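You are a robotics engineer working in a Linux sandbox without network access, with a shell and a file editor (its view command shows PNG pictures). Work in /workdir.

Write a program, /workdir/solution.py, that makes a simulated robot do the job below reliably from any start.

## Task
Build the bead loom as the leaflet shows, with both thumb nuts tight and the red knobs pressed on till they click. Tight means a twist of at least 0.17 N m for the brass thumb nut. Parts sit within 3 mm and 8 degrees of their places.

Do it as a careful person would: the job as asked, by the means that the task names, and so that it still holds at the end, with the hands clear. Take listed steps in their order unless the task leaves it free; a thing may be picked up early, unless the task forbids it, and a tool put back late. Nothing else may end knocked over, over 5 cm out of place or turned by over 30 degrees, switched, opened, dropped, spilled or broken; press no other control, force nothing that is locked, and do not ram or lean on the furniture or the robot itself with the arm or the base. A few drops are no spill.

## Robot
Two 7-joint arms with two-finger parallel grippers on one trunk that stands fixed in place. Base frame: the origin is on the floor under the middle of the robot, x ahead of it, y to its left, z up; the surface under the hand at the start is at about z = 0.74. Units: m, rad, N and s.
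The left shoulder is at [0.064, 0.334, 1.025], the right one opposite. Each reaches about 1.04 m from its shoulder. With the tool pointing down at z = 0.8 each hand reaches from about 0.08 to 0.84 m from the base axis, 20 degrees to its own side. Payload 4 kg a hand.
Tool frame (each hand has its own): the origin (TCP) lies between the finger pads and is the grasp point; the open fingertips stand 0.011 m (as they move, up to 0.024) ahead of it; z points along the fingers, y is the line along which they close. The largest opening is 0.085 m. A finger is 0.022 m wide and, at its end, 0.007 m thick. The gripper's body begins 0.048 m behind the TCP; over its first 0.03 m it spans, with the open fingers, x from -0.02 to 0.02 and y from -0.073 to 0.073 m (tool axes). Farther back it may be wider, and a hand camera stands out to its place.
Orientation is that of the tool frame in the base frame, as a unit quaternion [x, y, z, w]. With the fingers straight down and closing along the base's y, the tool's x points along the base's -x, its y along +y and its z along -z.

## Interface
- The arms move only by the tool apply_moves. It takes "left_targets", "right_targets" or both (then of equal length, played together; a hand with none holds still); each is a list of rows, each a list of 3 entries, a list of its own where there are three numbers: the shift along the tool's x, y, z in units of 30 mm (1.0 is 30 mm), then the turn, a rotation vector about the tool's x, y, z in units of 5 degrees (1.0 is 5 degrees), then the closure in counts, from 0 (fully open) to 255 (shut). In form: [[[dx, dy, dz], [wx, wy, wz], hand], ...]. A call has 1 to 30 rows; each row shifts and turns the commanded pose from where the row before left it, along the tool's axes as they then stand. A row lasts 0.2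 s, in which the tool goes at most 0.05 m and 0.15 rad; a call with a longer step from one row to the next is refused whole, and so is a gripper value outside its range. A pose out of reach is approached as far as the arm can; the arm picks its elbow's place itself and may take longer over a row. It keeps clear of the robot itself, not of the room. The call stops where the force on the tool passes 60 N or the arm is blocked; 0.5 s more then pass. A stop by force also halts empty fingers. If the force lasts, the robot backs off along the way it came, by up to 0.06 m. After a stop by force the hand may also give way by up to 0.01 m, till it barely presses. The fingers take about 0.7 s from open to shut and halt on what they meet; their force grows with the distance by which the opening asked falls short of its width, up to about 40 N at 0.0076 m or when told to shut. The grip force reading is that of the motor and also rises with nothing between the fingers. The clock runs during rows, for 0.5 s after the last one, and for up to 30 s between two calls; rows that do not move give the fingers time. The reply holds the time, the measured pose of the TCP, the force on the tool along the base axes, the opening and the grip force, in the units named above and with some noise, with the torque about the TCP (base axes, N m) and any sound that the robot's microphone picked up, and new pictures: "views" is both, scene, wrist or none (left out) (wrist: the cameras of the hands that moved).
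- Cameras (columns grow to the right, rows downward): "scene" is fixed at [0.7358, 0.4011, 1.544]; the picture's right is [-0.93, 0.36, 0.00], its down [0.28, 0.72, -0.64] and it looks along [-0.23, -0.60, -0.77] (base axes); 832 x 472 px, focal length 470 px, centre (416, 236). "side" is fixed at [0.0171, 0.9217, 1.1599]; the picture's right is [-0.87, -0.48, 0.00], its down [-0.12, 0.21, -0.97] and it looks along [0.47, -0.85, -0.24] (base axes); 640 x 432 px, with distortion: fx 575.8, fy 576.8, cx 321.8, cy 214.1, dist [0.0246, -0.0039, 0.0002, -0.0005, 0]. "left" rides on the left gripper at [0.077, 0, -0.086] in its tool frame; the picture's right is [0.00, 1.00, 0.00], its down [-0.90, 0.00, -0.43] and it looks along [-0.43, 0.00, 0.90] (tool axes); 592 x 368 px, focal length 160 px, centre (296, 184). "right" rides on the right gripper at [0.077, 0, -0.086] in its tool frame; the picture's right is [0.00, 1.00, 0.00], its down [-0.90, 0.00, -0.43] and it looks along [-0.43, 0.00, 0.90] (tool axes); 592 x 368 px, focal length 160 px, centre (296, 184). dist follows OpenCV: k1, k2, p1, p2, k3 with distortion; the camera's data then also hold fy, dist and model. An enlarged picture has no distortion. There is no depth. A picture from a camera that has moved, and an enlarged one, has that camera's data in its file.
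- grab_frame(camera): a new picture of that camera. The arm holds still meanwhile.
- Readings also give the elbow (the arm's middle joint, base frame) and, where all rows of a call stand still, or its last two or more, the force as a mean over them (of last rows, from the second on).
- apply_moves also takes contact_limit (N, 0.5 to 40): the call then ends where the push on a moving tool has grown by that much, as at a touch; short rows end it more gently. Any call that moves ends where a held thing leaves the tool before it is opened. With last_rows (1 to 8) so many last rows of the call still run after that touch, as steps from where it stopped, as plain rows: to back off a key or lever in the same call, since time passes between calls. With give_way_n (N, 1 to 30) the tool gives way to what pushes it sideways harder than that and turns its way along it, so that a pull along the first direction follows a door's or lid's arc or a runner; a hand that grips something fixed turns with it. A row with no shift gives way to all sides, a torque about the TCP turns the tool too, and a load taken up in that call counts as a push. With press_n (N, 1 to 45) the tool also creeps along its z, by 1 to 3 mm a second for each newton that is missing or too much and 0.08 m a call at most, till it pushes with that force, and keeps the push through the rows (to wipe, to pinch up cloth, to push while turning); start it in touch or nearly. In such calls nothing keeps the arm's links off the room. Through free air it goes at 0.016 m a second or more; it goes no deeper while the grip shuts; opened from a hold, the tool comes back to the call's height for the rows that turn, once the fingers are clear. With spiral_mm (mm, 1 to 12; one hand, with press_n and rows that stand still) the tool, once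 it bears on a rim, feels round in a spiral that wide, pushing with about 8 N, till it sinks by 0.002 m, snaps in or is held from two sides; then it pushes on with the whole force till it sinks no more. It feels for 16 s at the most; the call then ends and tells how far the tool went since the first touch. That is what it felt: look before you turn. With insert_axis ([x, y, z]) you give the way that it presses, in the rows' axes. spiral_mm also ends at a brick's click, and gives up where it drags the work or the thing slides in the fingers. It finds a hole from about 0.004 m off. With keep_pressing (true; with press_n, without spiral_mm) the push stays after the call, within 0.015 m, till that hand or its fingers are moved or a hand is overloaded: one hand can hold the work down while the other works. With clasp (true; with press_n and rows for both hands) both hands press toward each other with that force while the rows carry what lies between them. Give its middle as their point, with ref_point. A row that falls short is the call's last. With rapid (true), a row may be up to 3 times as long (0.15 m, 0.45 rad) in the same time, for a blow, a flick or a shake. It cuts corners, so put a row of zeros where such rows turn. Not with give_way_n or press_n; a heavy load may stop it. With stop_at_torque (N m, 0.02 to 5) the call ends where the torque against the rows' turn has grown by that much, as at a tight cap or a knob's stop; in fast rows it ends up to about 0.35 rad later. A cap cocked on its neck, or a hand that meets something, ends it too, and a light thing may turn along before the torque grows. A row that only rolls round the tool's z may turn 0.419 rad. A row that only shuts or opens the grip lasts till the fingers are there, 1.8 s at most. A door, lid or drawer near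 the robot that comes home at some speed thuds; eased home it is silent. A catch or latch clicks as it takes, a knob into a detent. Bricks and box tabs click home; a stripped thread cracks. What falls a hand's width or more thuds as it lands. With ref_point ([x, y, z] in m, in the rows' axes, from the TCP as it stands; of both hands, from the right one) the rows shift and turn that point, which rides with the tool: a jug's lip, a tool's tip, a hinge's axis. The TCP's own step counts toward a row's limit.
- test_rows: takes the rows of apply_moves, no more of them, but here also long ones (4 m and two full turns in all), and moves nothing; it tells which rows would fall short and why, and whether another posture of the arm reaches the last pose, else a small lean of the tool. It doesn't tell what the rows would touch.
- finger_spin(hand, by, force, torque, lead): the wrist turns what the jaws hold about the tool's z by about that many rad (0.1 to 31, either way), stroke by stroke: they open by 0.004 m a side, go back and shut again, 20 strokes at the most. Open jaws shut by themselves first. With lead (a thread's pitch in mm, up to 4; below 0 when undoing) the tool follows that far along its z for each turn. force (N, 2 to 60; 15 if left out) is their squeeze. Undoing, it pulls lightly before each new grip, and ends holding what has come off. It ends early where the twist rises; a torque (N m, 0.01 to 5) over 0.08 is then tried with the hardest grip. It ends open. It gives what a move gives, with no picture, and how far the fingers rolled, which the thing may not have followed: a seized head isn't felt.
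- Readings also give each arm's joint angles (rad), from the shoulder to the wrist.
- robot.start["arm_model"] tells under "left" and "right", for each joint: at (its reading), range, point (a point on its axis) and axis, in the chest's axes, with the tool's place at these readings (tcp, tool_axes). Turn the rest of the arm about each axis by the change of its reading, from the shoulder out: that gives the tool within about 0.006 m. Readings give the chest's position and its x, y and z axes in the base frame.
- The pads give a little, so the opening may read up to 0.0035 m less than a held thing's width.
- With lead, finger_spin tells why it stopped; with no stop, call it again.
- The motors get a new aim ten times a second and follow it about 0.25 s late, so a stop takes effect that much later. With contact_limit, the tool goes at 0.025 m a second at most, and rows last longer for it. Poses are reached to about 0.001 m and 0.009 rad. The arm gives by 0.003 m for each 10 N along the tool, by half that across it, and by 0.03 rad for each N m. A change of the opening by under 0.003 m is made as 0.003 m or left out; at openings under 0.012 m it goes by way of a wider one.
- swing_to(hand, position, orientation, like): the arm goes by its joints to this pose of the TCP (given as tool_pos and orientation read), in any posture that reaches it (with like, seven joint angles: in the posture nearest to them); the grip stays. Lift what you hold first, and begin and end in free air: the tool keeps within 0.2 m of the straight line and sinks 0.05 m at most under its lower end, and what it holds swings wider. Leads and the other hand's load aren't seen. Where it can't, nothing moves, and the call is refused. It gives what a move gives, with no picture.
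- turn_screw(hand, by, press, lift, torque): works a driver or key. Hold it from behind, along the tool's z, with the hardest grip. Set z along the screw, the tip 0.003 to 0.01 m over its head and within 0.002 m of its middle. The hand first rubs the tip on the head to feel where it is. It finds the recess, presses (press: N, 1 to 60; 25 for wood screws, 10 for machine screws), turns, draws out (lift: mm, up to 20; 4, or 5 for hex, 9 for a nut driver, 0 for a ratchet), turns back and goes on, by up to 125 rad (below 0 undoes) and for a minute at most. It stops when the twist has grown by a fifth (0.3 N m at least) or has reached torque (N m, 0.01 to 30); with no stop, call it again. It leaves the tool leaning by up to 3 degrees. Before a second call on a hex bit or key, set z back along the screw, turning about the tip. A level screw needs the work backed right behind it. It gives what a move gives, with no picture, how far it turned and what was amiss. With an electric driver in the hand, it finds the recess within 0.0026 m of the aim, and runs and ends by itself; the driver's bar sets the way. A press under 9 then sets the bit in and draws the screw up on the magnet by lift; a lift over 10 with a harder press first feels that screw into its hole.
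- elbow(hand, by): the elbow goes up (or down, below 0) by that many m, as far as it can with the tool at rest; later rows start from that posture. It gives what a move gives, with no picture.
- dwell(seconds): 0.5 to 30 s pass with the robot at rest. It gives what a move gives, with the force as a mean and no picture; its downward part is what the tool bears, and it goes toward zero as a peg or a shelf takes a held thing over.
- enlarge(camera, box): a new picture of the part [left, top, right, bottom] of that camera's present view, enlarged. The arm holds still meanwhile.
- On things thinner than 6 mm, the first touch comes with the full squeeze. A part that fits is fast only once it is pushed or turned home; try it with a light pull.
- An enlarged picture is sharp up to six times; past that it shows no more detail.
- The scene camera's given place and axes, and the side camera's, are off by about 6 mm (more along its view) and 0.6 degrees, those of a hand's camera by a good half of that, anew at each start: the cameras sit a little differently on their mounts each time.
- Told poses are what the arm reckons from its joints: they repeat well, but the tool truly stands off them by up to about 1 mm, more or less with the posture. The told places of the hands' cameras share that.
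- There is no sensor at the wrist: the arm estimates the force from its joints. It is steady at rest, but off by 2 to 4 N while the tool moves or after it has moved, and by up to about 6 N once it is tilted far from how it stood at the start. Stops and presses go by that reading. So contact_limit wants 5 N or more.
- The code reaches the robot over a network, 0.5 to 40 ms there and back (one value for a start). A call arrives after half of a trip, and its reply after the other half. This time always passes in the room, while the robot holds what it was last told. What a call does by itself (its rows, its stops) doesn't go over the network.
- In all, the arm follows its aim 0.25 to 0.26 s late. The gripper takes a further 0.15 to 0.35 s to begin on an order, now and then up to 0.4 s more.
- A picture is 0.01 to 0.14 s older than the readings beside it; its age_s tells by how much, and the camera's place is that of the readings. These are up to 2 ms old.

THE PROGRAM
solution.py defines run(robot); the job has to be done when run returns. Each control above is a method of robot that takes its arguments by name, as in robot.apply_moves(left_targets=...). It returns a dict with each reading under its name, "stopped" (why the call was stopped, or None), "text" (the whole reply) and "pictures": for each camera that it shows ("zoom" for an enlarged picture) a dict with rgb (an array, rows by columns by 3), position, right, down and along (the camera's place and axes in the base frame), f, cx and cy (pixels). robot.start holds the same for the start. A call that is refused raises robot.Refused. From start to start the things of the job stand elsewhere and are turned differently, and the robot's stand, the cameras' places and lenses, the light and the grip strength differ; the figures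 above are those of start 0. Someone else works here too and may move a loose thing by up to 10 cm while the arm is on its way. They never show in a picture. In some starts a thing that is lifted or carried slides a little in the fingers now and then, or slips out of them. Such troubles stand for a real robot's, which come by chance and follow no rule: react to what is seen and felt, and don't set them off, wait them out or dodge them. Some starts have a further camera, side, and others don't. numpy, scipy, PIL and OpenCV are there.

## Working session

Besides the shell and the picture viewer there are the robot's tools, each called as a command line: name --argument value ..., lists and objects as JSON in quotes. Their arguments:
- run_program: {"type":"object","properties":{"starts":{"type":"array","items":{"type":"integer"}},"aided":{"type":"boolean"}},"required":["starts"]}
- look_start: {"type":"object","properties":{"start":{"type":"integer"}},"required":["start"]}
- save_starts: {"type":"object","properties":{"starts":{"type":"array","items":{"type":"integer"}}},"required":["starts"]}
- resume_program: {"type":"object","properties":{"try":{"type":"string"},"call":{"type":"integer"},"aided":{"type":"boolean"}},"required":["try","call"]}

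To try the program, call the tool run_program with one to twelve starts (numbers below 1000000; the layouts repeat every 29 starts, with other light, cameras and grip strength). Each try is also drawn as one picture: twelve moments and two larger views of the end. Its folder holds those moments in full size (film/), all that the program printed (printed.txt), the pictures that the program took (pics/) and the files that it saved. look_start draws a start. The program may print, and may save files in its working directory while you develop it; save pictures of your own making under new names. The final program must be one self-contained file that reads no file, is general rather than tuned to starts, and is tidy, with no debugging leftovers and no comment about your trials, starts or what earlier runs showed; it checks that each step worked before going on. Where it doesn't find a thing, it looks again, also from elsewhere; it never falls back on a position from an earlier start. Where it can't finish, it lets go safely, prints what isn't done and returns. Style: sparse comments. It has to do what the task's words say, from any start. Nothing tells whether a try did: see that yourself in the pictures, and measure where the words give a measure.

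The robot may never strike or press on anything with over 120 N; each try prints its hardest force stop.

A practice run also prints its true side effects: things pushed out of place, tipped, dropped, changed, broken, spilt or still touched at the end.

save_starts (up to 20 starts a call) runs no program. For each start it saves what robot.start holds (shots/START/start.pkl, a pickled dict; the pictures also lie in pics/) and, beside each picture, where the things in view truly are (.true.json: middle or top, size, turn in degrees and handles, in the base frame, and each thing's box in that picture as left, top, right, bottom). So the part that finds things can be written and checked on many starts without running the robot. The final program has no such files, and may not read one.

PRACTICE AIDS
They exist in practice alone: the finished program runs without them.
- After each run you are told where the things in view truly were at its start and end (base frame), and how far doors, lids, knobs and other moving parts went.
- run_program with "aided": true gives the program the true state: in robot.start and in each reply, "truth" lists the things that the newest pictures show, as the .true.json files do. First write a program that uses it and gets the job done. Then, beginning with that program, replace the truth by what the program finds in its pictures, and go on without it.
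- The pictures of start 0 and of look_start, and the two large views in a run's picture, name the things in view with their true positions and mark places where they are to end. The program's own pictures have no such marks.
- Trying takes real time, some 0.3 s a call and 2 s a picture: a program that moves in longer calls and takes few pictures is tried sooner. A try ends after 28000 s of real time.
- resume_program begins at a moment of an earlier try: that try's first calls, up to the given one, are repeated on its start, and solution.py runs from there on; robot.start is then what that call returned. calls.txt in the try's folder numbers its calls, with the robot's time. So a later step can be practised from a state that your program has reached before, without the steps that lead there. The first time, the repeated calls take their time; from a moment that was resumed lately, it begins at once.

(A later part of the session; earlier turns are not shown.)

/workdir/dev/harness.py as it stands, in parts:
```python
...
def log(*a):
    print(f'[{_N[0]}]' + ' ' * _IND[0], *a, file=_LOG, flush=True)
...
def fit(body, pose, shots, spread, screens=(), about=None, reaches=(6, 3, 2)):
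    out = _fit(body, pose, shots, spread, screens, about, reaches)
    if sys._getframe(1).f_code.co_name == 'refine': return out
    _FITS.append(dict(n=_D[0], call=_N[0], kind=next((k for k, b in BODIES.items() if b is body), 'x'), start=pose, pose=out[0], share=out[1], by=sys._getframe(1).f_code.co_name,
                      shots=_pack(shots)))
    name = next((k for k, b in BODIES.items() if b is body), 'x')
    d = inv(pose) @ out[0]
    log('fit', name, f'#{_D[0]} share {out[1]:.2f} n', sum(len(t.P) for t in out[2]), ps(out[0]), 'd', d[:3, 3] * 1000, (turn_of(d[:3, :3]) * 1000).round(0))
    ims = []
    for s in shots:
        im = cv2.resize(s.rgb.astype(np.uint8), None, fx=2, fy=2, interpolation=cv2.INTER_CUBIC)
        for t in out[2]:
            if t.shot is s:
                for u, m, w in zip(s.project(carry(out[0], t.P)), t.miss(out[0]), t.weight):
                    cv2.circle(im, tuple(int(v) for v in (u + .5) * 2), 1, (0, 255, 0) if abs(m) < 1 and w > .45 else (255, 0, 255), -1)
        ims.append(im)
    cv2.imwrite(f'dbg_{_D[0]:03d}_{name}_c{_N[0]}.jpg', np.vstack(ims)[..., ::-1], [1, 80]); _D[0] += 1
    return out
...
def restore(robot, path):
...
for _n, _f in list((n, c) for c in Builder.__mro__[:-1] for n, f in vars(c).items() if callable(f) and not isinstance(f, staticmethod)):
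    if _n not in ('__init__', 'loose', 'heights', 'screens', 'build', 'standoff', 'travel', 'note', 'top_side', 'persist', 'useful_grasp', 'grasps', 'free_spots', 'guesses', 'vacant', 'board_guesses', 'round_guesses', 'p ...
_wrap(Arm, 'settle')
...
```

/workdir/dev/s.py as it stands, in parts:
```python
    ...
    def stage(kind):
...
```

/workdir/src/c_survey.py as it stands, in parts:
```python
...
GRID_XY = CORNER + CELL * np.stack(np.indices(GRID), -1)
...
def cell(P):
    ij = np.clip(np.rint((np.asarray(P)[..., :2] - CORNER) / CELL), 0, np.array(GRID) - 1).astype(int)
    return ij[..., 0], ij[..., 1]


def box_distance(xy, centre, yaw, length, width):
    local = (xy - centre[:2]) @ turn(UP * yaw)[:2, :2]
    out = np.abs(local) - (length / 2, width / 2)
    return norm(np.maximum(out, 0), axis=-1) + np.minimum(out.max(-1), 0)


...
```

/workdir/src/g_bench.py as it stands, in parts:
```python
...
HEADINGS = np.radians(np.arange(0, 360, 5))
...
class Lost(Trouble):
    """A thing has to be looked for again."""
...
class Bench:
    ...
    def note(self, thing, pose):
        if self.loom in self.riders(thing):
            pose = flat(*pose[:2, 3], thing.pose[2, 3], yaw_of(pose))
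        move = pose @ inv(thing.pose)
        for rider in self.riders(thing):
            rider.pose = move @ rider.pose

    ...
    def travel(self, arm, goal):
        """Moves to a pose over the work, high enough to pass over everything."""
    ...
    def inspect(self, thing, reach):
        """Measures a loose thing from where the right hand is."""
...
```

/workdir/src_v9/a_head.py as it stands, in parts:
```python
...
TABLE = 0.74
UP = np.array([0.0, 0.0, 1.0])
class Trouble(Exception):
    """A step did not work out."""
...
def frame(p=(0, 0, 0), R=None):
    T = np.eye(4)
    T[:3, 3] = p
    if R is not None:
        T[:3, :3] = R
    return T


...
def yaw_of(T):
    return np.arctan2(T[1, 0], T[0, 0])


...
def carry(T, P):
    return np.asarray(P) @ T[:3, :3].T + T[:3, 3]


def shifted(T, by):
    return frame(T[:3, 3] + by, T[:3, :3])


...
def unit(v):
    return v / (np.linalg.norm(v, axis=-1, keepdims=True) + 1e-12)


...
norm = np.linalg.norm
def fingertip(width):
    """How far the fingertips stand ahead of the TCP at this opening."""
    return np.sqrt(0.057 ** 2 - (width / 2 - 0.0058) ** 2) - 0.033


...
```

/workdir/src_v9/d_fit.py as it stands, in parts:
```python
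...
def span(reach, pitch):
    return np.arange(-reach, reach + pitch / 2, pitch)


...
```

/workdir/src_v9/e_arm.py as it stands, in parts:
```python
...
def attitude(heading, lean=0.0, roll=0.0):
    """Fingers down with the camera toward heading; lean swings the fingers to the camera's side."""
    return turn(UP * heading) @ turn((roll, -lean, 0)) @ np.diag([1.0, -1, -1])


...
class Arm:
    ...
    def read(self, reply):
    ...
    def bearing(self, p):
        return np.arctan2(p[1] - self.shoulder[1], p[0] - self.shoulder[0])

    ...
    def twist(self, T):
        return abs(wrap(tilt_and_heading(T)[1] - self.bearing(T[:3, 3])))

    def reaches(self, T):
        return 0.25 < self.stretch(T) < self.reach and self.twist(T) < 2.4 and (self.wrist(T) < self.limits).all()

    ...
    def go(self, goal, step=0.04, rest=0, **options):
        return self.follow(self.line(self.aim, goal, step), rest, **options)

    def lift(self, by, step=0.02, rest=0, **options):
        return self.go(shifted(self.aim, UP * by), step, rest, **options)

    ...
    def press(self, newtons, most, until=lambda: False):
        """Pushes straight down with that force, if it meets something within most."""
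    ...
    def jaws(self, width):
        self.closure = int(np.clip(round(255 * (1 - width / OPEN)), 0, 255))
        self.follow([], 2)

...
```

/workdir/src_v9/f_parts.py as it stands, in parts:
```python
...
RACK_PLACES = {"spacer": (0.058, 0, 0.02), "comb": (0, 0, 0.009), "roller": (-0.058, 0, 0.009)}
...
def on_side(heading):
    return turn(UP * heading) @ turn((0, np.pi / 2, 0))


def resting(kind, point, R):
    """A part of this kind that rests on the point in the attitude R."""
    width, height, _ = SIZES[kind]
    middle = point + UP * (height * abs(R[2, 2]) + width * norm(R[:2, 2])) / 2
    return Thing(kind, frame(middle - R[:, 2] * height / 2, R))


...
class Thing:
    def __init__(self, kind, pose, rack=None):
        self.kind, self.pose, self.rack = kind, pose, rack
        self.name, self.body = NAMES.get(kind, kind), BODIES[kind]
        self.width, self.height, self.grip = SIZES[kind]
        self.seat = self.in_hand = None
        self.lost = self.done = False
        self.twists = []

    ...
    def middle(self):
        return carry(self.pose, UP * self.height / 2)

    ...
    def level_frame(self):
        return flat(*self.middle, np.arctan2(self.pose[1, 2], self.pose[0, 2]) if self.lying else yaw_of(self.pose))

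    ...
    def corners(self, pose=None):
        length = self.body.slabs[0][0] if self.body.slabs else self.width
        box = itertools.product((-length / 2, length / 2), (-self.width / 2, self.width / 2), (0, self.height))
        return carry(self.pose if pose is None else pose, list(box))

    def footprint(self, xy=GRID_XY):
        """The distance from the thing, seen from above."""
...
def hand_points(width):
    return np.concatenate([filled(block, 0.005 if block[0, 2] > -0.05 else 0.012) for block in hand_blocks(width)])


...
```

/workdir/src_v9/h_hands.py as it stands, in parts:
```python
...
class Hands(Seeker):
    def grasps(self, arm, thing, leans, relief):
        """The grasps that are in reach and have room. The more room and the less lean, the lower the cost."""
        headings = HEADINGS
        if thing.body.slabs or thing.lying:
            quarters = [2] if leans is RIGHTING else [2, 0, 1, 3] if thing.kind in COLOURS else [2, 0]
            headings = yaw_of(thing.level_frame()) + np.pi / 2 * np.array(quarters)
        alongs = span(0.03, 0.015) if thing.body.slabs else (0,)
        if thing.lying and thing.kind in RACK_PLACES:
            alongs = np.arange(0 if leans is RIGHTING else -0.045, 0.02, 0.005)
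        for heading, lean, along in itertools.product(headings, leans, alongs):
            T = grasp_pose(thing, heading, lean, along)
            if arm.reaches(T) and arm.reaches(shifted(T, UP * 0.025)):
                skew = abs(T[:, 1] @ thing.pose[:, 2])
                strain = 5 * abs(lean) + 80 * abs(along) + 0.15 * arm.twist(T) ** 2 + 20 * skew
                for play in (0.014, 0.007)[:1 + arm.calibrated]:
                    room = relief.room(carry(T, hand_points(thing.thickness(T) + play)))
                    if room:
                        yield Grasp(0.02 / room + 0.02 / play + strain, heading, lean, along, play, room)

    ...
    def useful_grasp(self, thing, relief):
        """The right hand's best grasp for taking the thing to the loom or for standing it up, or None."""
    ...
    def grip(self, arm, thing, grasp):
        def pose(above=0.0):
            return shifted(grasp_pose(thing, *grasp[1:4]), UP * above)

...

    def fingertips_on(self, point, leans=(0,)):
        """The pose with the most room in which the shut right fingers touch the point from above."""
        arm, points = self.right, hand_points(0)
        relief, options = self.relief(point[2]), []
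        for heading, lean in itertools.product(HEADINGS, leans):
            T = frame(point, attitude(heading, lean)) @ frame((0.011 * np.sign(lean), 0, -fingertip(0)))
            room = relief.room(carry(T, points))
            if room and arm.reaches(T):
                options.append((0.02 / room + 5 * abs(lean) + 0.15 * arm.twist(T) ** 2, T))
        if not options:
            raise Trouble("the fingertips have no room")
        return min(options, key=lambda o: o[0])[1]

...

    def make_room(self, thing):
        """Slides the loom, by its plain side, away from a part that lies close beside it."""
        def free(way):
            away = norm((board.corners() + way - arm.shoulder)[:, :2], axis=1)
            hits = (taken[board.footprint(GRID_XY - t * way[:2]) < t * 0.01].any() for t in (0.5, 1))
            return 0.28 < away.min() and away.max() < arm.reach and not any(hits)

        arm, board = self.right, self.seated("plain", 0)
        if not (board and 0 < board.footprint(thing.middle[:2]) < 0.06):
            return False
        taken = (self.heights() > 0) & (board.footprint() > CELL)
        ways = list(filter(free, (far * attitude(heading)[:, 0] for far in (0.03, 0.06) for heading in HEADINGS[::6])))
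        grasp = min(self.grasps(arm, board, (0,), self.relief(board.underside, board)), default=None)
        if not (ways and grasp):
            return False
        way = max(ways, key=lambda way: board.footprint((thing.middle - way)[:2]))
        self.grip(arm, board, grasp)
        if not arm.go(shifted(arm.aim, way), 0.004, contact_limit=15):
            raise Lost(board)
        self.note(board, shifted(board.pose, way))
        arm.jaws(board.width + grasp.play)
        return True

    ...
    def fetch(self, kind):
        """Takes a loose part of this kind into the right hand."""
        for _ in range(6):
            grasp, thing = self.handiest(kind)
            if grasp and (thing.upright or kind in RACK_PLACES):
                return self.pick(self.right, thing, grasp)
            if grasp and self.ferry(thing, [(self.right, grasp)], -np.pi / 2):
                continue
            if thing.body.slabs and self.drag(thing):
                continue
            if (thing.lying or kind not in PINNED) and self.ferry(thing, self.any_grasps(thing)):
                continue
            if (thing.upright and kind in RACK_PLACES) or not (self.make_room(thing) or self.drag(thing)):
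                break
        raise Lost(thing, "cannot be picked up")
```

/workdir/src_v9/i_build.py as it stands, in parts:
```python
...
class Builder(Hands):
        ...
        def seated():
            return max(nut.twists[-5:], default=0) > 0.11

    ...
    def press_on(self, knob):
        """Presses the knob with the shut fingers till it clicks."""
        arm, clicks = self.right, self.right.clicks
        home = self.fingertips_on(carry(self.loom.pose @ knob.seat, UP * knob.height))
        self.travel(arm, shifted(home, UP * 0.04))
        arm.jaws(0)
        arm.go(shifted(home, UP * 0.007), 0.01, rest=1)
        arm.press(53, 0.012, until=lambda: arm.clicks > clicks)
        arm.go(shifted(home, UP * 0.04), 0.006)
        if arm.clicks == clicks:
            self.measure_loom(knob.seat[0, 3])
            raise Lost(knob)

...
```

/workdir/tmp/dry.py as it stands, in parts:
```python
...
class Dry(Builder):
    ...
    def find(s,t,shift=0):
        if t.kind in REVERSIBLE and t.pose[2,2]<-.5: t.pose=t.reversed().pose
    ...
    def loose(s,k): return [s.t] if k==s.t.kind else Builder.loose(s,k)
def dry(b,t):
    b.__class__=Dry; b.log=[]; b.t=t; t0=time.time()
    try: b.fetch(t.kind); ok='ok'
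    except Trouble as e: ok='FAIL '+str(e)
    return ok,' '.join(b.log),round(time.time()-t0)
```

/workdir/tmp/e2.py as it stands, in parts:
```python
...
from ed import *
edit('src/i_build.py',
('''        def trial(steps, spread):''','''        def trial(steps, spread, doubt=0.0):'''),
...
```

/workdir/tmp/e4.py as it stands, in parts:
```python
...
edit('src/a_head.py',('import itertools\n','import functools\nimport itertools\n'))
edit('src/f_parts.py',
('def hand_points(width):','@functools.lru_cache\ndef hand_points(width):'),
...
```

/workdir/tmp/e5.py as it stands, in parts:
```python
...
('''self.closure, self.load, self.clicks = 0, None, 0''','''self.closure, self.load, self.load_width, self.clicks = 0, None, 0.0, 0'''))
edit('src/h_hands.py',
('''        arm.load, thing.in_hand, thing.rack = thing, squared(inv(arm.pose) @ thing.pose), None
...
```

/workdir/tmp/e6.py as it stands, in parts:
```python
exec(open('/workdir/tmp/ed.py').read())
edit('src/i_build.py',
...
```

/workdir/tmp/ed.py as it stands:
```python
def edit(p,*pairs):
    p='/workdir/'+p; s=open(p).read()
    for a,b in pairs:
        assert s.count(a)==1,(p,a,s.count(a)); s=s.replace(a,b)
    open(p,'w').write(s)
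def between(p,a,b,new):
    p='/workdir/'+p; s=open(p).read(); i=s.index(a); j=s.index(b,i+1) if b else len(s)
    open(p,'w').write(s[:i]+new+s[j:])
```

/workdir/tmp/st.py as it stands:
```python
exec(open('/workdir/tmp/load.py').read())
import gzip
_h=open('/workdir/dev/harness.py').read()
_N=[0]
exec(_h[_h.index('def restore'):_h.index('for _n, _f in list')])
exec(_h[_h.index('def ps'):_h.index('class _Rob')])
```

```bash
cd /workdir; sed -i "s/if sys._getframe(1).f_code.co_name == 'refine': return out/if 'refine' in sys._getframe(1).f_code.co_qualname: return out/" dev/harness.py; grep -v " fit " runs/056_start145/log.txt | sed -n '/\[180\]/,$p' | cut -c1-150 | head -60; ls runs/056_start145/*around*; cat tmp/dry.py
```

```text
[180] find comb[ 518. -199.  839.] 0
[180]  look_around .. 0.17
[188]   truth
[188]  identify  comb[ 518. -199.  839.]
[188]   leads  comb[ 518. -199.  839.]
[188]     -> (0.1367,comb[545. -48. 769.][ 0.99  0.12 -0.  ])
[188]     -> (0.2485,comb[510. -55. 748.][1. 0. 0.])
[188]     -> (0.209,comb[518. -65. 766.][0.98 0.18 0.  ])
[188]     -> (0.2274,comb[ 385. -129.  747.][-0.89  0.45  0.  ])
[188]     -> (0.08461,comb[594. -39. 747.][ 1.   0.1 -0. ])
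[188]     -> (0.1623,comb[531. -40. 801.][-0.25 -0.35  0.9 ])
[188]     -> (0.1587,comb[ 548. -408.  799.][-0.43  0.02  0.9 ])
[188]     -> (0.1045,comb[ 521. -194.  792.])
[188]   look_around .. 0.11
[196]    truth
[196]    -> (0.2101,comb[518. -51. 748.][ 0.99  0.16 -0.  ])
[196]   look_around .. 0.11
[204]    truth
[204]    -> (0.2539,comb[ 384. -129.  746.][-0.93  0.37  0.  ])
[204]   look_around .. 0.11
[212]    truth
[212]    -> (0.2138,comb[519. -52. 747.][ 0.99  0.15 -0.  ])
[212]   -> False
[212]  scan 0
[241]  identify  comb[ 518. -199.  839.]
[241]   leads  comb[ 518. -199.  839.]
[241]     -> (0.6002,comb[640. -99. 747.][-0.16  0.99  0.  ])
[241]     -> (0.1049,comb[523. 316. 747.][ 1.    0.07 -0.  ])
[241]     -> (0.4307,comb[ 624. -546.  747.][-0.2   0.98 -0.  ])
[241]     -> (0.5978,comb[ 640. -100.  747.][-0.16  0.99  0.  ])
[241]     -> (0.4348,comb[ 658. -143.  747.][-0.35  0.94 -0.  ])
[241]     -> (0.2914,comb[567. -20. 800.][0.42 0.09 0.9 ])
[241]     -> (0.3194,comb[ 592. -412.  800.][0.43 0.02 0.9 ])
[241]     -> (0.1884,comb[ 519. -195.  792.])
[241]   look_around .. 0.11
[249]    truth
[249]    -> (0.7561,comb[642. -99. 747.][-0.16  0.99  0.  ])
[249]   right_way_round  comb[642. -99. 747.][-0.16  0.99  0.  ] 
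[249]    -> comb[642. -99. 747.][-0.16  0.99  0.  ]
[249]   -> True
[249] step comb 1
[249]  put_on comb 1
[249]   fetch comb
[249]    ferry comb[642. -99. 747.][-0.16  0.99  0.  ] ()
[249]     -> False
[249]    make_room comb[642. -99. 747.][-0.16  0.99  0.  ]
[249]     -> False
[249]    drag comb[642. -99. 747.][-0.16  0.99  0.  ]
[249]     drag_way comb[642. -99. 747.][-0.16  0.99  0.  ]
[249]     -> False
[249]    !!! Lost the comb cannot be picked up
[249] take_in the comb cannot be picked up
[249] get_clear comb
[250] find comb[642. -99. 747.][-0.16  0.99  0.  ] 0.03
[250]  look_around .. 0.17
[258]   truth
[258]  identify  comb[642. -99. 747.][-0.16  0.99  0.  ]
[258]   leads  comb[642. -99. 747.][-0.16  0.99  0.  ]
[258]     -> (0.7502,comb[642. -99. 747.][-0.16  0.99  0.  ])
[258]     -> (0.5575,comb[645. -98. 746.][-0.15  0.99  0.  ])
runs/056_start145/dbg_090_around_c188.jpg
runs/056_start145/dbg_1016_around_c368.jpg
runs/056_start145/dbg_203_around_c196.jpg
runs/056_start145/dbg_228_around_c204.jpg
runs/056_start145/dbg_253_around_c212.jpg
runs/056_start145/dbg_358_around_c249.jpg
runs/056_start145/dbg_367_around_c258.jpg
runs/056_start145/dbg_452_around_c266.jpg
runs/056_start145/dbg_461_around_c275.jpg
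runs/056_start145/dbg_546_around_c283.jpg
runs/056_start145/dbg_555_around_c292.jpg
runs/056_start145/dbg_640_around_c300.jpg
runs/056_start145/dbg_649_around_c309.jpg
runs/056_start145/dbg_730_around_c317.jpg
runs/056_start145/dbg_739_around_c326.jpg
runs/056_start145/dbg_824_around_c334.jpg
runs/056_start145/dbg_833_around_c343.jpg
runs/056_start145/dbg_922_around_c351.jpg
runs/056_start145/dbg_931_around_c360.jpg
"""dry-run fetch for random resting poses"""
exec(open('/workdir/tmp/st.py').read())
def extend(b):
    s=b.scenery; s[s>.265]=0
    slope=ndimage.binary_opening(s>.1,np.ones((1,16)))&(s<.13)
    for back,h in enumerate(np.linspace(.1,.27,40)): s=np.maximum(s,np.roll(slope,back,0)*np.float32(h))
    b.scenery=s
class Dry(Builder):
    def pick(s,arm,t,g): s.log.append(f'{arm.side[0]}{g.lean:.1f}')
    def set_down(s,arm,pose): s.t.pose=pose
    def find(s,t,shift=0):
        if t.kind in REVERSIBLE and t.pose[2,2]<-.5: t.pose=t.reversed().pose
    def drag(s,t):
        way=s.topple_way(t) if t.on_edge else s.drag_way(t)
        if way is None: s.log.append('nodrag'); return False
        top=np.mean(sorted(t.corners(),key=lambda c:c[2])[4:],0)
        s.fingertips_on(top,(0,) if t.lying else np.arange(0,.7,.1))
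        s.log.append('drag'); t.pose=shifted(t.pose,way); return True
    def grip(s,arm,t,g): s.log.append('room'); arm.go=lambda *a,**k: True; arm.jaws=lambda *a: None
    def loose(s,k): return [s.t] if k==s.t.kind else Builder.loose(s,k)
def dry(b,t):
    b.__class__=Dry; b.log=[]; b.t=t; t0=time.time()
    try: b.fetch(t.kind); ok='ok'
    except Trouble as e: ok='FAIL '+str(e)
    return ok,' '.join(b.log),round(time.time()-t0)
```

View /workdir/runs/056_start145/dbg_358_around_c249.jpg

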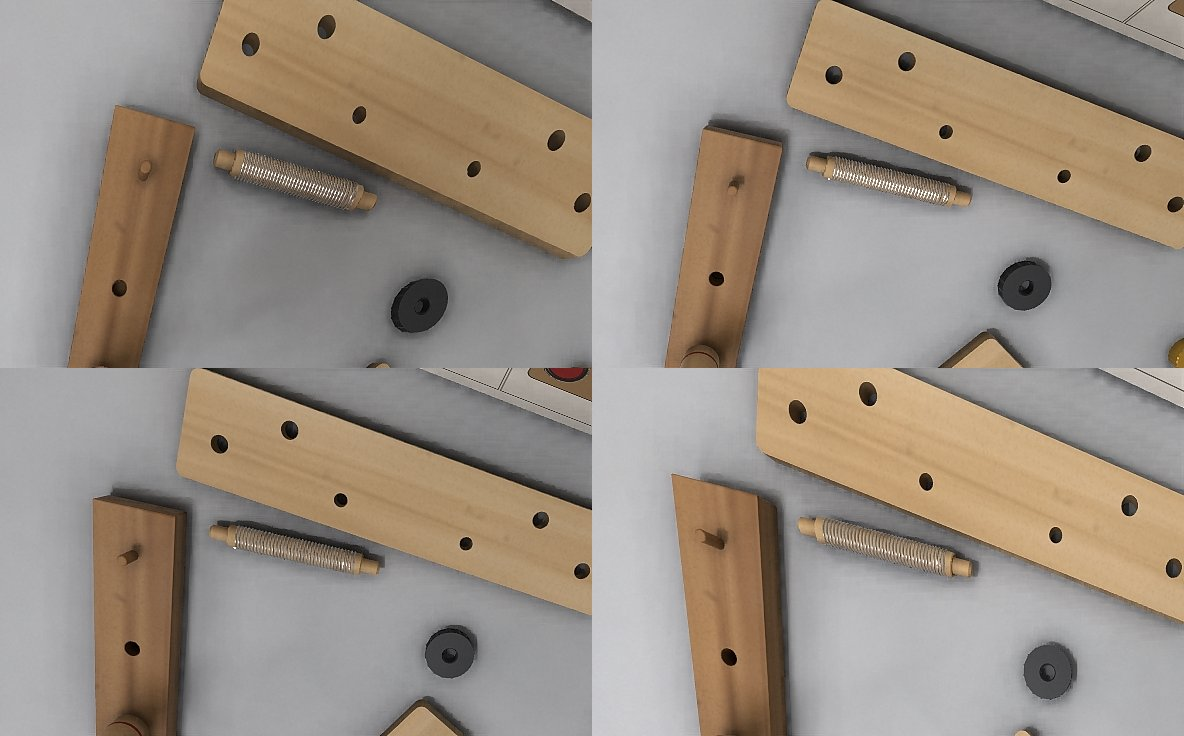

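```bash
cd /workdir && cat tmp/dry2.py tmp/dry3.py; cat dev/s.py
```

```text
exec(open('/workdir/tmp/dry.py').read())
runs=sorted(glob.glob('runs/054*')+glob.glob('runs/051*')+glob.glob('runs/046*'))
def case(seed):
    rng=np.random.default_rng(seed)
    while True:
        run=rng.choice(runs); st=rng.choice(sorted(glob.glob(run+'/state_*_step.pkl')+glob.glob(run+'/state_*_prepare.pkl')))
        b=restore(None,str(st))
        if b.undone() and not any(t.lost for t in b.things): break
    extend(b); kind,end=b.undone()[0]; t=b.loose(kind)[rng.integers(len(b.loose(kind)))]; t.rack=None
    a,c=t.middle,(b.loom.pose@seat(kind,end))[:3,3]; H=b.heights(t); p0=t.pose
    while True:
        p=a+(c-a)*np.clip(rng.uniform(-.4,1.3),0,1)+rng.normal(size=3)*(.1 if kind in RACK_PLACES else .04); p[2]=b.level
        k=rng.random()
        R=turn(UP*rng.uniform(0,6.3)) if kind=='plain' or (kind in COLOURS and k<.4) else turn((np.pi,0,0)) if kind=='knob' and k<.7 else on_side(rng.uniform(0,6.3))
        t.pose=resting(kind,p,R).pose
        if p[0]>.25 and not (H[t.footprint()<0]>0).any(): return st,b,t
if __name__=='__main__' and len(sys.argv)>3:
  for seed in range(*map(int,sys.argv[1:4])):
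    st,b,t=case(seed); d=f'{seed} {st[5:17]} {t.kind} {(t.middle*1000).round()[:2]} {t.pose[:3,2].round(1)}'
    print(d,*dry(b,t),flush=True)
seeds=list(map(int,__import__('sys').argv[1:])); __import__('sys').argv[1:]=[]
exec(open('/workdir/tmp/dry2.py').read())
ims=[]
for s in seeds:
    st,b,t=case(s); H=b.heights(t); im=cv2.applyColorMap((np.sqrt(H/0.27).clip(0,1)*255).astype(np.uint8),cv2.COLORMAP_JET)[...,::-1].copy(); im[H==0]=255
    im[t.footprint()<0]=0; i,j=cell(t.middle); im=np.pad(im,((70,70),(70,70),(0,0)))
    im=cv2.resize(im[i:i+140,j:j+140][::-1,::-1],None,fx=3,fy=3,interpolation=0)
    a=t.pose[:2,2]; cv2.arrowedLine(im,(210,210),(int(210-50*a[1]),int(210-50*a[0])),(255,0,255),2); cv2.putText(im,f'{s} {t.kind}',(5,20),0,.7,(255,0,255),2); im[:2]=im[:,:2]=0
    ims.append(im)
tile(ims,'tmp/o.jpg',5,340)
def main(robot):
    b = restore(robot, '/workdir/runs/054_start138/state_0281_step.pkl')
    board = b.seated('plain', 0)
    def attempt(f):
        try: f()
        except Trouble as e:
            b.take_in(e); b.get_clear(None)
    for side in (1, -1):
        attempt(lambda: b.make_room(Thing('nut', b.loom.pose @ frame((0.02, side * 0.045, 0)))))
    def stage(kind):
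        t = min(b.loose(kind), key=lambda t: norm(t.middle - b.right.shoulder))
        opts = lambda: [(b.right, g) for g in b.grasps(b.right, t, RIGHTING, b.relief(t.underside, t))]
        b.ferry(t, opts(), -np.pi / 2)
        face = [(a, g) for a, g in b.any_grasps(t) if g.cost > 20]
        b.ferry(t, [o for o in face if o[0] is b.left and kind == 'disc'] or face)
        if kind == 'knob':
            t.pose = t.reversed().pose
            if not b.ferry(t, opts(), -np.pi / 2):
                b.ferry(t, b.any_grasps(t)); t.pose = t.reversed().pose
                b.ferry(t, opts(), -np.pi / 2)
    for kind in COLOURS: attempt(lambda: stage(kind))
    b.assemble()
    b.finish()
```

```bash
cd /workdir && cat > tmp/e.py <<'E'
exec(open('tmp/ed.py').read())
between('src/h_hands.py','    def fingertips_on(','    def make_room(','''    def fingertips_on(self, point, leans=(0,), headings=HEADINGS, way=0):
        """The pose with the most room in which the shut right fingers touch the point from above,
        to go that way from there."""
        arm, points = self.right, hand_points(0)
        relief, options = self.relief(point[2]), []
        for heading, lean in itertools.product(headings, leans):
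            T = frame(point, attitude(heading, lean)) @ frame((0.011 * np.sign(lean), 0, -fingertip(0)))
            room = min(relief.room(carry(T, points) + t * way) for t in (0, 0.5, 1))
            if room and arm.reaches(T):
                options.append((0.02 / room + 5 * abs(lean) + 0.15 * arm.twist(T) ** 2, T))
        return min(options, key=lambda o: o[0], default=(0, None))[1]

    def drag_ways(self, thing):
        """Free ways to where the thing can be taken, the shortest first."""
        def handy(stage):
            if thing.lying:
                return not self.clutter[cell(stage.middle)] and any(self.grasps(arm, stage, span(0.6, 0.2), relief))
            return self.useful_grasp(stage, relief)

        arm, relief = self.right, self.relief(thing.underside, thing)
        taken = self.heights(thing) > max(0, thing.underside - TABLE) + 0.003
        headings, margin = arm.bearing(thing.middle) + np.array([0, 0.5, -0.5, 1, -1, 1.57, -1.57, 3.14]), 0.002
        if thing.lying:
            headings, margin = yaw_of(thing.level_frame()) + np.pi / 2 * np.array([1, 3, 0, 2]), -0.005
        for length, heading in itertools.product(np.arange(0.025, 0.16, 0.015), headings):
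            way = -length * attitude(heading)[:, 0]
            stages = [Thing(thing.kind, shifted(thing.pose, t * way)) for t in np.linspace(0.009 / length, 1, 5)]
            if not any(taken[stage.footprint() < margin].any() for stage in stages) and all(map(handy, stages[3:])):
                yield way

    def topple_ways(self, thing):
        """To the sides of a board that stands on edge, the freer one first."""
        heights, across = self.heights(thing), 0.05 * thing.level_frame()[:3, 1]
        return sorted((across, -across), key=lambda way: heights[thing.footprint(GRID_XY - way[:2]) < 0.02].sum())

    def strokes(self, thing):
        """(first hand pose, the hand's way, the thing's way) for a drag. A lying part that goes sideways rolls:
        half as far as the hand, and no farther than across the fingertips."""
        top = np.mean(sorted(thing.corners(), key=lambda corner: corner[2])[4:], 0)
        for way in self.topple_ways(thing) if thing.on_edge else self.drag_ways(thing):
            if thing.lying and abs(unit(way) @ thing.pose[:3, 2]) < 0.5:
                way, stroke = 0.015 * unit(way), 0.03 * unit(way)
                T = self.fingertips_on(top - way / 2, (0,), np.arctan2(way[1], way[0]) + np.array([0, np.pi]), stroke)
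            else:
                T, stroke = self.fingertips_on(top, (0,) if thing.lying else np.arange(0, 0.7, 0.1), way=way), way
            if T is not None:
                yield T, stroke, way

    def drag(self, thing):
        """Slides or rolls a part over the table under the fingertips, or pulls it over."""
        arm, before = self.right, thing.middle
        for T, stroke, way in self.strokes(thing):
            self.travel(arm, shifted(T, UP * 0.14))
            self.inspect(thing, 10)
            arm.jaws(0)
            T = shifted(T, thing.middle - before + UP * 0.006)
            if not (arm.go(T, 0.02, contact_limit=12) and arm.press(10, 0.012)):
                raise Lost(thing)
            arm.go(shifted(arm.aim, stroke), 0.004, rest=2)
            arm.lift(0.04, 0.004)
            self.note(thing, shifted(thing.pose, way))
            self.find(thing)
            return True
        return False

''')
edit('src/i_build.py',('''UP * knob.height))
''','''UP * knob.height))
        if home is None:
            raise Trouble("the fingers have no room to press the knob")
'''))
between('tmp/dry.py','    def drag(s,t)','    def grip(','''    def drag(s,t):
        for T,stroke,way in s.strokes(t):
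            s.log.append(('drag%.0f'%(norm(way)*1e3)) if stroke is way else 'roll'); t.pose=shifted(t.pose,way); return True
        s.log.append('nodrag'); return False
''')
edit('dev/harness.py',("'find_lost')","'find_lost', 'strokes', 'drag_ways', 'topple_ways')"))
E
python3 tmp/e.py; cat > tmp/d145.py <<'E'
exec(open('/workdir/tmp/dry.py').read())
b=restore(None,'runs/056_start145/state_0249_take_in.pkl'); t=b.loose('comb')[0]; t.lost=False
print(t.middle, dry(b,t), t.middle)
E
python3 tmp/d145.py; (timeout 500 python3 tmp/dry2.py 0 130 2 > tmp/d0.txt &) ; timeout 500 python3 tmp/dry2.py 1 130 2 > tmp/d1.txt; sleep 5; cat tmp/d0.txt tmp/d1.txt | wc -l; grep -h -E "FAIL|drag| roll " tmp/d0.txt tmp/d1.txt
```

```text
[ 0.642 -0.099  0.747] ('ok', 'roll r0.8', 4) [ 0.627 -0.101  0.747]
130
2 054_start141 comb [ 690. -101.] [-0.9  0.4  0. ] ok drag40 r0.2 r0.8 6
33 054_start142 plain [ 692. -171.] [0. 0. 1.] ok drag25 r0.0 2
101 054_start136 roller [489. -66.] [-0.7  0.7  0. ] ok roll r-0.0 r0.8 11
111 051_start130 comb [547. -74.] [ 1.  -0.2  0. ] FAIL the comb cannot be picked up nodrag 14
```

```bash
cd /workdir && cat > tmp/dry4.py <<'E'
args=__import__('sys').argv[1:]; __import__('sys').argv[1:]=[]
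exec(open('/workdir/tmp/dry2.py').read())
case0=case
def case(seed):
    rng=np.random.default_rng(seed)
    while True:
        st,b,t=case0(int(rng.integers(1e6)))
        if t.kind not in RACK_PLACES: continue
        H=b.heights(t); P=GRID_XY[H>0]; P=P[norm(P-t.middle[:2],axis=1)<.4]
        x,h,sg,gone=t.middle.copy(),yaw_of(t.level_frame()),rng.choice([-1,1]),0
        for i in range(200):
            for d in (0,1,-1):
                h2=h+d*.002/t.length*1.1; x2=x+sg*.001*np.array([-np.sin(h),np.cos(h),0])
                if box_distance(P,x2,h2,t.length,t.width).min()>0: x,h=x2,h2; break
            else: break
        if i<199:
            x[2]=b.level; t.pose=resting(t.kind,x,on_side(h)).pose; return st,b,t
if args[0]=='draw':
    src=open('tmp/dry3.py').read(); seeds=list(map(int,args[1:])); exec(src[src.index('ims=[]'):])
else:
  for seed in range(*map(int,args)):
    st,b,t=case(seed); d=f'{seed} {st[5:17]} {t.kind} {(t.middle*1000).round()[:2]} {t.pose[:3,2].round(1)}'
    print(d,*dry(b,t),flush=True)
E
(timeout 560 python3 tmp/dry4.py 0 80 2 > tmp/d0.txt &) ; timeout 560 python3 tmp/dry4.py 1 80 2 > tmp/d1.txt; sleep 10; cat tmp/d0.txt tmp/d1.txt | wc -l; grep -h -E "FAIL|drag| roll " tmp/d0.txt tmp/d1.txt
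```

```text
80
0 051_start135 spacer [ 822. -520.] [0.6 0.8 0. ] FAIL the spacer cannot be picked up nodrag 9
4 054_start139 comb [ 480. -154.] [-0.  1.  0.] ok drag25 r-0.0 r0.8 10
8 054_start141 comb [965. -29.] [-0.4  0.9  0. ] FAIL the comb cannot be picked up nodrag 6
14 051_start126 spacer [ 461. -227.] [-0.9  0.3  0. ] ok drag100 r-0.1 r0.8 13
16 046_start121 spacer [ 444. -250.] [-0.3  1.   0. ] ok drag115 r-0.0 r0.8 18
24 051_start135 spacer [ 433. -192.] [ 1.  -0.2  0. ] FAIL the spacer cannot be picked up nodrag 11
30 051_start126 roller [ 359. -197.] [-1.   0.3  0. ] FAIL the roller cannot be picked up nodrag 15
38 051_start135 roller [ 352. -120.] [0.2 1.  0. ] ok roll r-0.4 r0.8 9
40 046_start123 spacer [ 522. -366.] [ 0.4 -0.9  0. ] FAIL the spacer cannot be picked up nodrag 16
44 051_start131 spacer [ 402. -258.] [-1. -0.  0.] ok drag55 r-0.0 r0.8 12
52 054_start154 comb [558.  31.] [0.7 0.7 0. ] FAIL the comb cannot be picked up nodrag 21
58 051_start128 roller [577.  -6.] [ 1.  -0.1  0. ] ok roll roll r-0.0 r0.8 15
60 051_start130 comb [ 587. -259.] [-0.2  1.   0. ] FAIL the comb cannot be picked up nodrag 16
62 046_start117 spacer [ 543. -347.] [-0.9 -0.5  0. ] FAIL the spacer cannot be picked up nodrag 14
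64 054_start143 comb [716.  47.] [1.  0.1 0. ] FAIL the comb cannot be picked up nodrag 8
74 046_start116 spacer [ 476. -393.] [-0.5 -0.8  0. ] FAIL the spacer cannot be picked up nodrag 18
76 054_start143 comb [ 661. -161.] [-0.2 -1.   0. ] ok roll roll r-0.0 r0.8 15
5 054_start142 comb [ 568. -381.] [ 0.1 -1.   0. ] FAIL the comb cannot be picked up nodrag 17
11 054_start144 comb [657.  56.] [-1.   0.1  0. ] FAIL the comb cannot be picked up nodrag 13
33 051_start129 comb [594.  39.] [-1.   0.3  0. ] FAIL the comb cannot be picked up nodrag 15
41 054_start140 spacer [ 433. -443.] [-0.2  1.   0. ] FAIL the spacer cannot be picked up nodrag 18
45 054_start141 comb [ 543. -236.] [-1.   0.3  0. ] ok drag85 r-0.0 r0.8 12
47 051_start126 roller [ 548. -168.] [-0.9  0.4  0. ] ok roll r-0.3 r0.8 8
49 051_start135 comb [ 431. -111.] [-1.   0.2  0. ] FAIL the comb cannot be picked up nodrag 14
53 054_start141 roller [ 370. -269.] [-1.   0.2  0. ] ok roll roll r0.1 r0.8 16
61 046_start124 comb [674.  11.] [ 1. -0.  0.] FAIL the comb cannot be picked up nodrag 21
63 046_start119 comb [ 463. -220.] [-0.3 -0.9  0. ] ok drag100 r-0.0 r0.8 18
67 054_start154 comb [ 556. -236.] [-1.   0.1  0. ] FAIL the comb cannot be picked up nodrag 10
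69 054_start141 comb [942.  83.] [ 0.3 -1.   0. ] FAIL the comb cannot be picked up nodrag 6
71 046_start119 comb [ 667. -143.] [ 1.  -0.1  0. ] ok drag25 r-0.0 r0.8 9
73 054_start143 spacer [672. -78.] [0. 1. 0.] ok roll r0.2 r0.8 10
```

```bash
cd /workdir; python3 tmp/dry4.py draw 0 24 30 40 52 60 62 64 74 5 11 33 41 49 61 67 14 16 44 63
```

```text
(no output)
```

View /workdir/tmp/o.jpg

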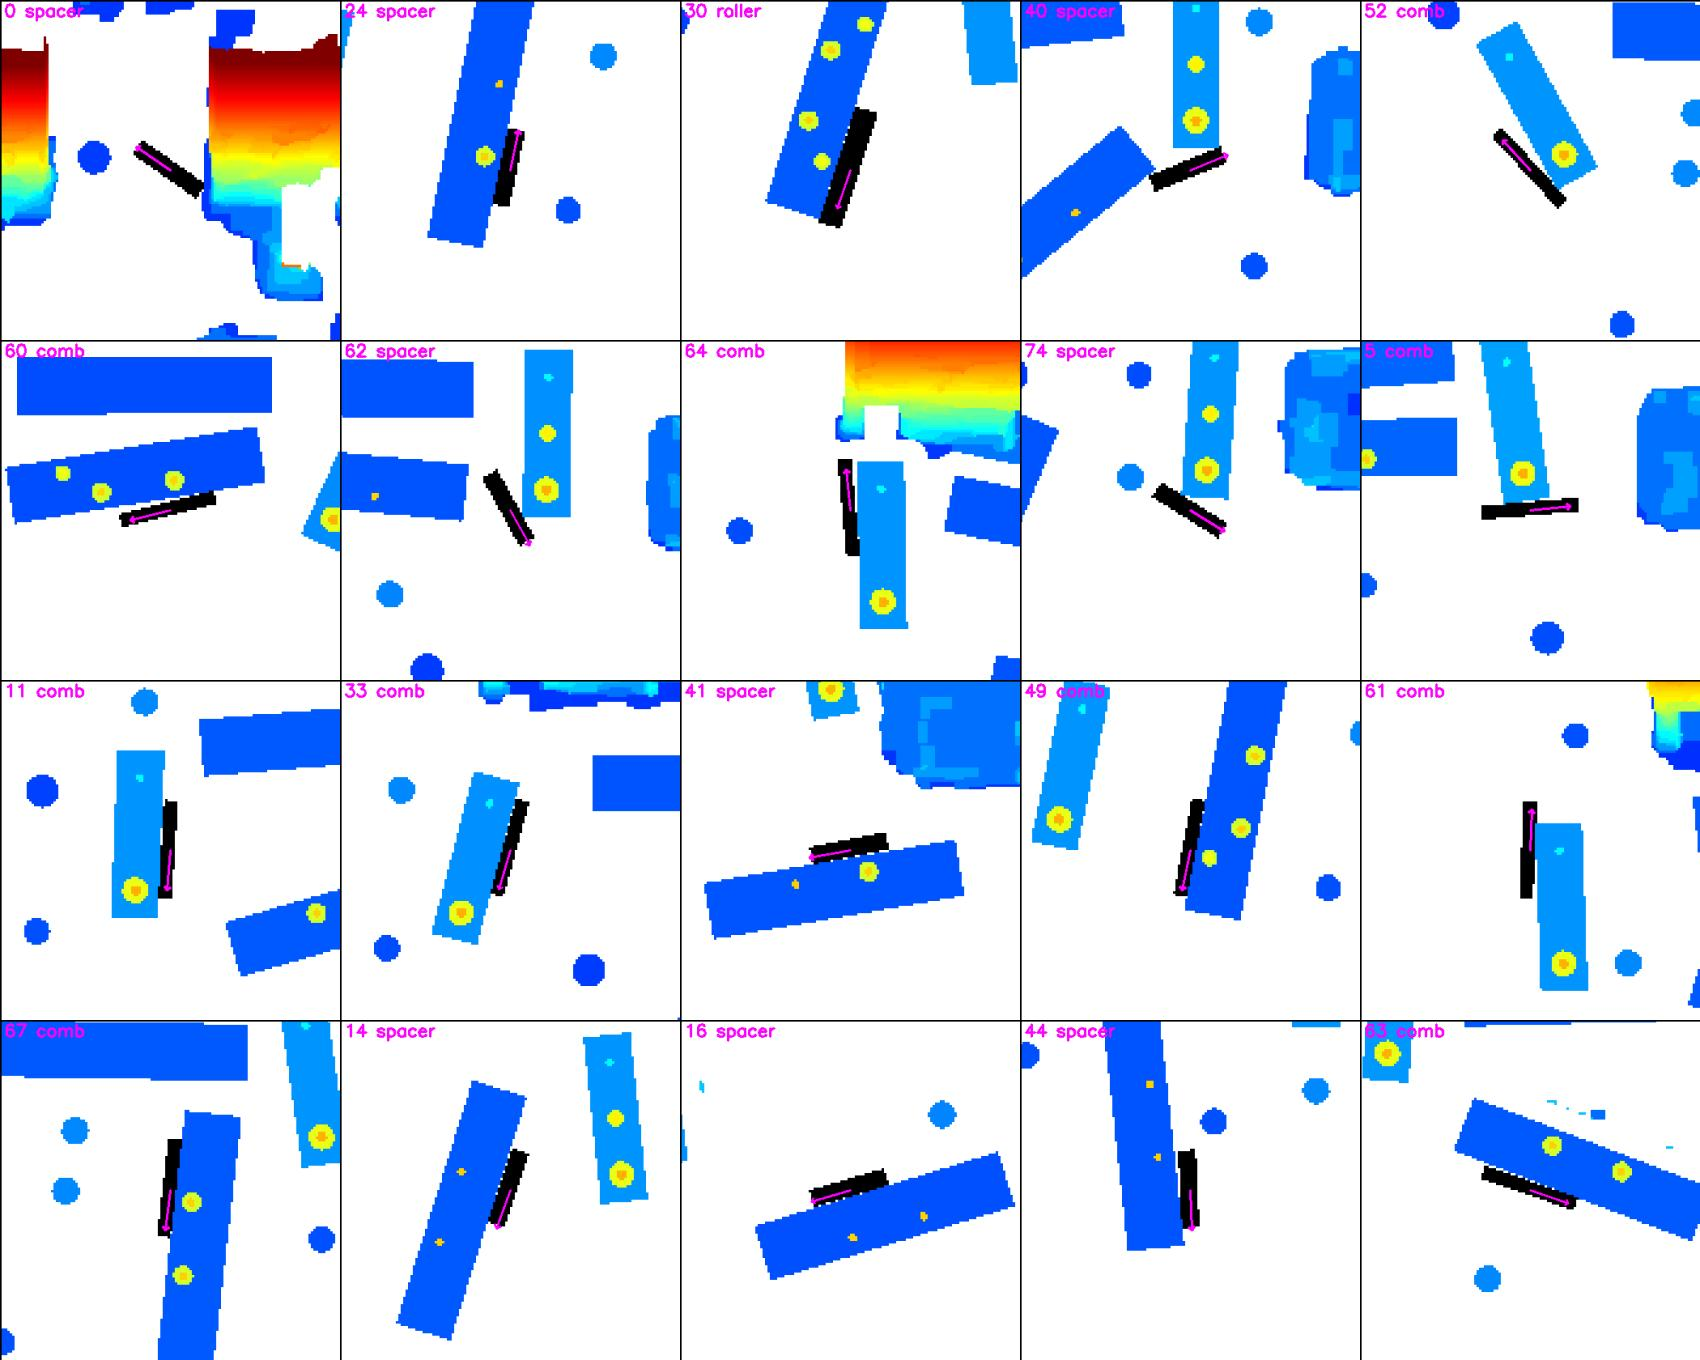

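```bash
cd /workdir && cat > tmp/e.py <<'E'
exec(open('tmp/ed.py').read())
between('src/h_hands.py','    def fingertips_on(','    def drag_ways(','''    def fingertips_on(self, point, stances, way=0):
        """The pose with the most room in which the shut right fingers touch the point from above, to go that way
        from there. stances: the (heading, lean) to choose from."""
        arm, points = self.right, hand_points(0)
        relief, options = self.relief(point[2]), []
        for heading, lean in stances:
            T = frame(point, attitude(heading, lean)) @ frame((0.011 * np.sign(lean), 0, -fingertip(0)))
            room = min(relief.room(carry(T, points) + t * way) for t in (0, 0.5, 1))
            if room and arm.reaches(T) and arm.reaches(shifted(T, way)):
                options.append((0.02 / room + 5 * abs(lean) + 0.15 * arm.twist(T) ** 2, T))
        return min(options, key=lambda o: o[0], default=(0, None))[1]

''')
edit('src/h_hands.py',('''                way, stroke = 0.015 * unit(way), 0.03 * unit(way)
                T = self.fingertips_on(top - way / 2, (0,), np.arctan2(way[1], way[0]) + np.array([0, np.pi]), stroke)
            else:
                T, stroke = self.fingertips_on(top, (0,) if thing.lying else np.arange(0, 0.7, 0.1), way=way), way
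''','''                way, stroke, ahead = 0.015 * unit(way), 0.03 * unit(way), np.arctan2(way[1], way[0])
                stances = [(ahead + np.pi * (lean > 0), lean) for lean in span(0.6, 0.12) if abs(lean) > 0.1]
            else:
                stroke, stances = way, itertools.product(HEADINGS, (0,) if thing.lying else np.arange(0, 0.7, 0.1))
            T = self.fingertips_on(top, stances, stroke)
'''),
('''        """Slides the loom, by its plain side, away from a part that lies close beside it."""
        def free(way):
            away = norm((board.corners() + way - arm.shoulder)[:, :2], axis=1)
            hits = (taken[board.footprint(GRID_XY - t * way[:2]) < t * 0.01].any() for t in (0.5, 1))
            return 0.28 < away.min() and away.max() < arm.reach and not any(hits)

        arm, board = self.right, self.seated("plain", 0)
        if not (board and 0 < board.footprint(thing.middle[:2]) < 0.06):
            return False
''','''        """Slides a rack, or the loom by its plain side, away from a part that lies close beside it."""
        def free(way):
            away = norm((board.corners() + way - arm.shoulder)[:, :2], axis=1)
            hits = (taken[board.footprint(GRID_XY - t * way[:2]) < t * 0.01].any() for t in (0.5, 1))
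            if board.kind == "rack":
                return norm((board.middle + way - board.origin)[:2]) < 0.035 and not any(hits)
            return 0.28 < away.min() and away.max() < arm.reach and not any(hits)

        arm, boards = self.right, filter(None, self.loose("rack") + [self.seated("plain", 0)])
        board = min(boards, key=lambda board: board.footprint(thing.middle[:2]))
        if not 0 < board.footprint(thing.middle[:2]) < 0.06:
            return False
'''),
('self.grasps(arm, board, (0,), self.relief(board.underside, board))','self.grasps(arm, board, span(0.6, 0.3), self.relief(board.underside, board))'),
('alongs = span(0.03, 0.015) if thing.body.slabs else (0,)','alongs = span(0.075 if thing.kind == "rack" else 0.03, 0.015) if thing.body.slabs else (0,)'),
('(self.make_room(thing) or self.drag(thing))','(self.drag(thing) or self.make_room(thing))'))
edit('src/f_parts.py',('''        self.seat = self.in_hand = None
''','''        self.origin, self.seat, self.in_hand = pose[:3, 3], None, None
'''))
edit('src/i_build.py',('''        home = self.fingertips_on(carry(self.loom.pose @ knob.seat, UP * knob.height))
''','''        top = carry(self.loom.pose @ knob.seat, UP * knob.height)
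        home = self.fingertips_on(top, itertools.product(HEADINGS, (0,)))
'''))
E
python3 tmp/e.py; python3 tmp/d145.py
(timeout 540 python3 tmp/dry4.py 0 80 2 > tmp/d0.txt &) ; timeout 540 python3 tmp/dry4.py 1 80 2 > tmp/d1.txt; sleep 20; cat tmp/d0.txt tmp/d1.txt | wc -l; grep -h -E "FAIL|drag| roll " tmp/d0.txt tmp/d1.txt | cut -d' ' -f1,3,4- | cut -c1-110
```

```text
[ 0.642 -0.099  0.747] ('ok', 'roll r0.8', 7) [ 0.627 -0.101  0.747]
80
0 spacer [ 822. -520.] [0.6 0.8 0. ] ok roll roll r0.6 r0.8 12
4 comb [ 480. -154.] [-0.  1.  0.] ok roll r-0.7 r0.8 8
8 comb [965. -29.] [-0.4  0.9  0. ] FAIL the comb cannot be picked up nodrag 5
14 spacer [ 461. -227.] [-0.9  0.3  0. ] ok roll roll r-0.0 r0.8 12
16 spacer [ 444. -250.] [-0.3  1.   0. ] ok roll roll r-0.0 r0.8 18
24 spacer [ 433. -192.] [ 1.  -0.2  0. ] FAIL the spacer cannot be picked up nodrag 17
30 roller [ 359. -197.] [-1.   0.3  0. ] FAIL the roller cannot be picked up nodrag 29
38 roller [ 352. -120.] [0.2 1.  0. ] ok roll r-0.4 r0.8 7
40 spacer [ 522. -366.] [ 0.4 -0.9  0. ] ok roll r0.1 r0.8 9
44 spacer [ 402. -258.] [-1. -0.  0.] ok roll roll r-0.0 r0.8 12
52 comb [558.  31.] [0.7 0.7 0. ] ok roll r-0.1 r0.8 7
58 roller [577.  -6.] [ 1.  -0.1  0. ] ok roll roll r-0.0 r0.8 16
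60 comb [ 587. -259.] [-0.2  1.   0. ] FAIL the comb cannot be picked up nodrag 18
62 spacer [ 543. -347.] [-0.9 -0.5  0. ] ok roll drag55 r-0.0 r0.8 17
64 comb [716.  47.] [1.  0.1 0. ] ok nodrag room r0.2 r0.8 13
74 spacer [ 476. -393.] [-0.5 -0.8  0. ] ok nodrag room r-0.0 r0.8 22
76 comb [ 661. -161.] [-0.2 -1.   0. ] ok roll roll r-0.0 r0.8 21
5 comb [ 568. -381.] [ 0.1 -1.   0. ] ok nodrag room r0.1 r0.8 23
11 comb [657.  56.] [-1.   0.1  0. ] ok nodrag room r-0.0 r0.8 16
33 comb [594.  39.] [-1.   0.3  0. ] ok nodrag room r-0.0 r0.8 31
41 spacer [ 433. -443.] [-0.2  1.   0. ] FAIL the spacer cannot be picked up nodrag 14
45 comb [ 543. -236.] [-1.   0.3  0. ] ok roll roll r-0.0 r0.8 12
47 roller [ 548. -168.] [-0.9  0.4  0. ] ok roll r-0.3 r0.8 10
49 comb [ 431. -111.] [-1.   0.2  0. ] FAIL the comb cannot be picked up nodrag 17
53 roller [ 370. -269.] [-1.   0.2  0. ] ok roll roll r0.1 r0.8 17
61 comb [674.  11.] [ 1. -0.  0.] ok nodrag room drag40 r-0.2 r0.8 31
63 comb [ 463. -220.] [-0.3 -0.9  0. ] ok roll roll r-0.1 r0.8 22
67 comb [ 556. -236.] [-1.   0.1  0. ] FAIL the comb cannot be picked up nodrag 11
69 comb [942.  83.] [ 0.3 -1.   0. ] FAIL the comb cannot be picked up nodrag 6
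71 comb [ 667. -143.] [ 1.  -0.1  0. ] ok drag25 r-0.0 r0.8 17
73 spacer [672. -78.] [0. 1. 0.] ok roll r0.2 r0.8 10
```

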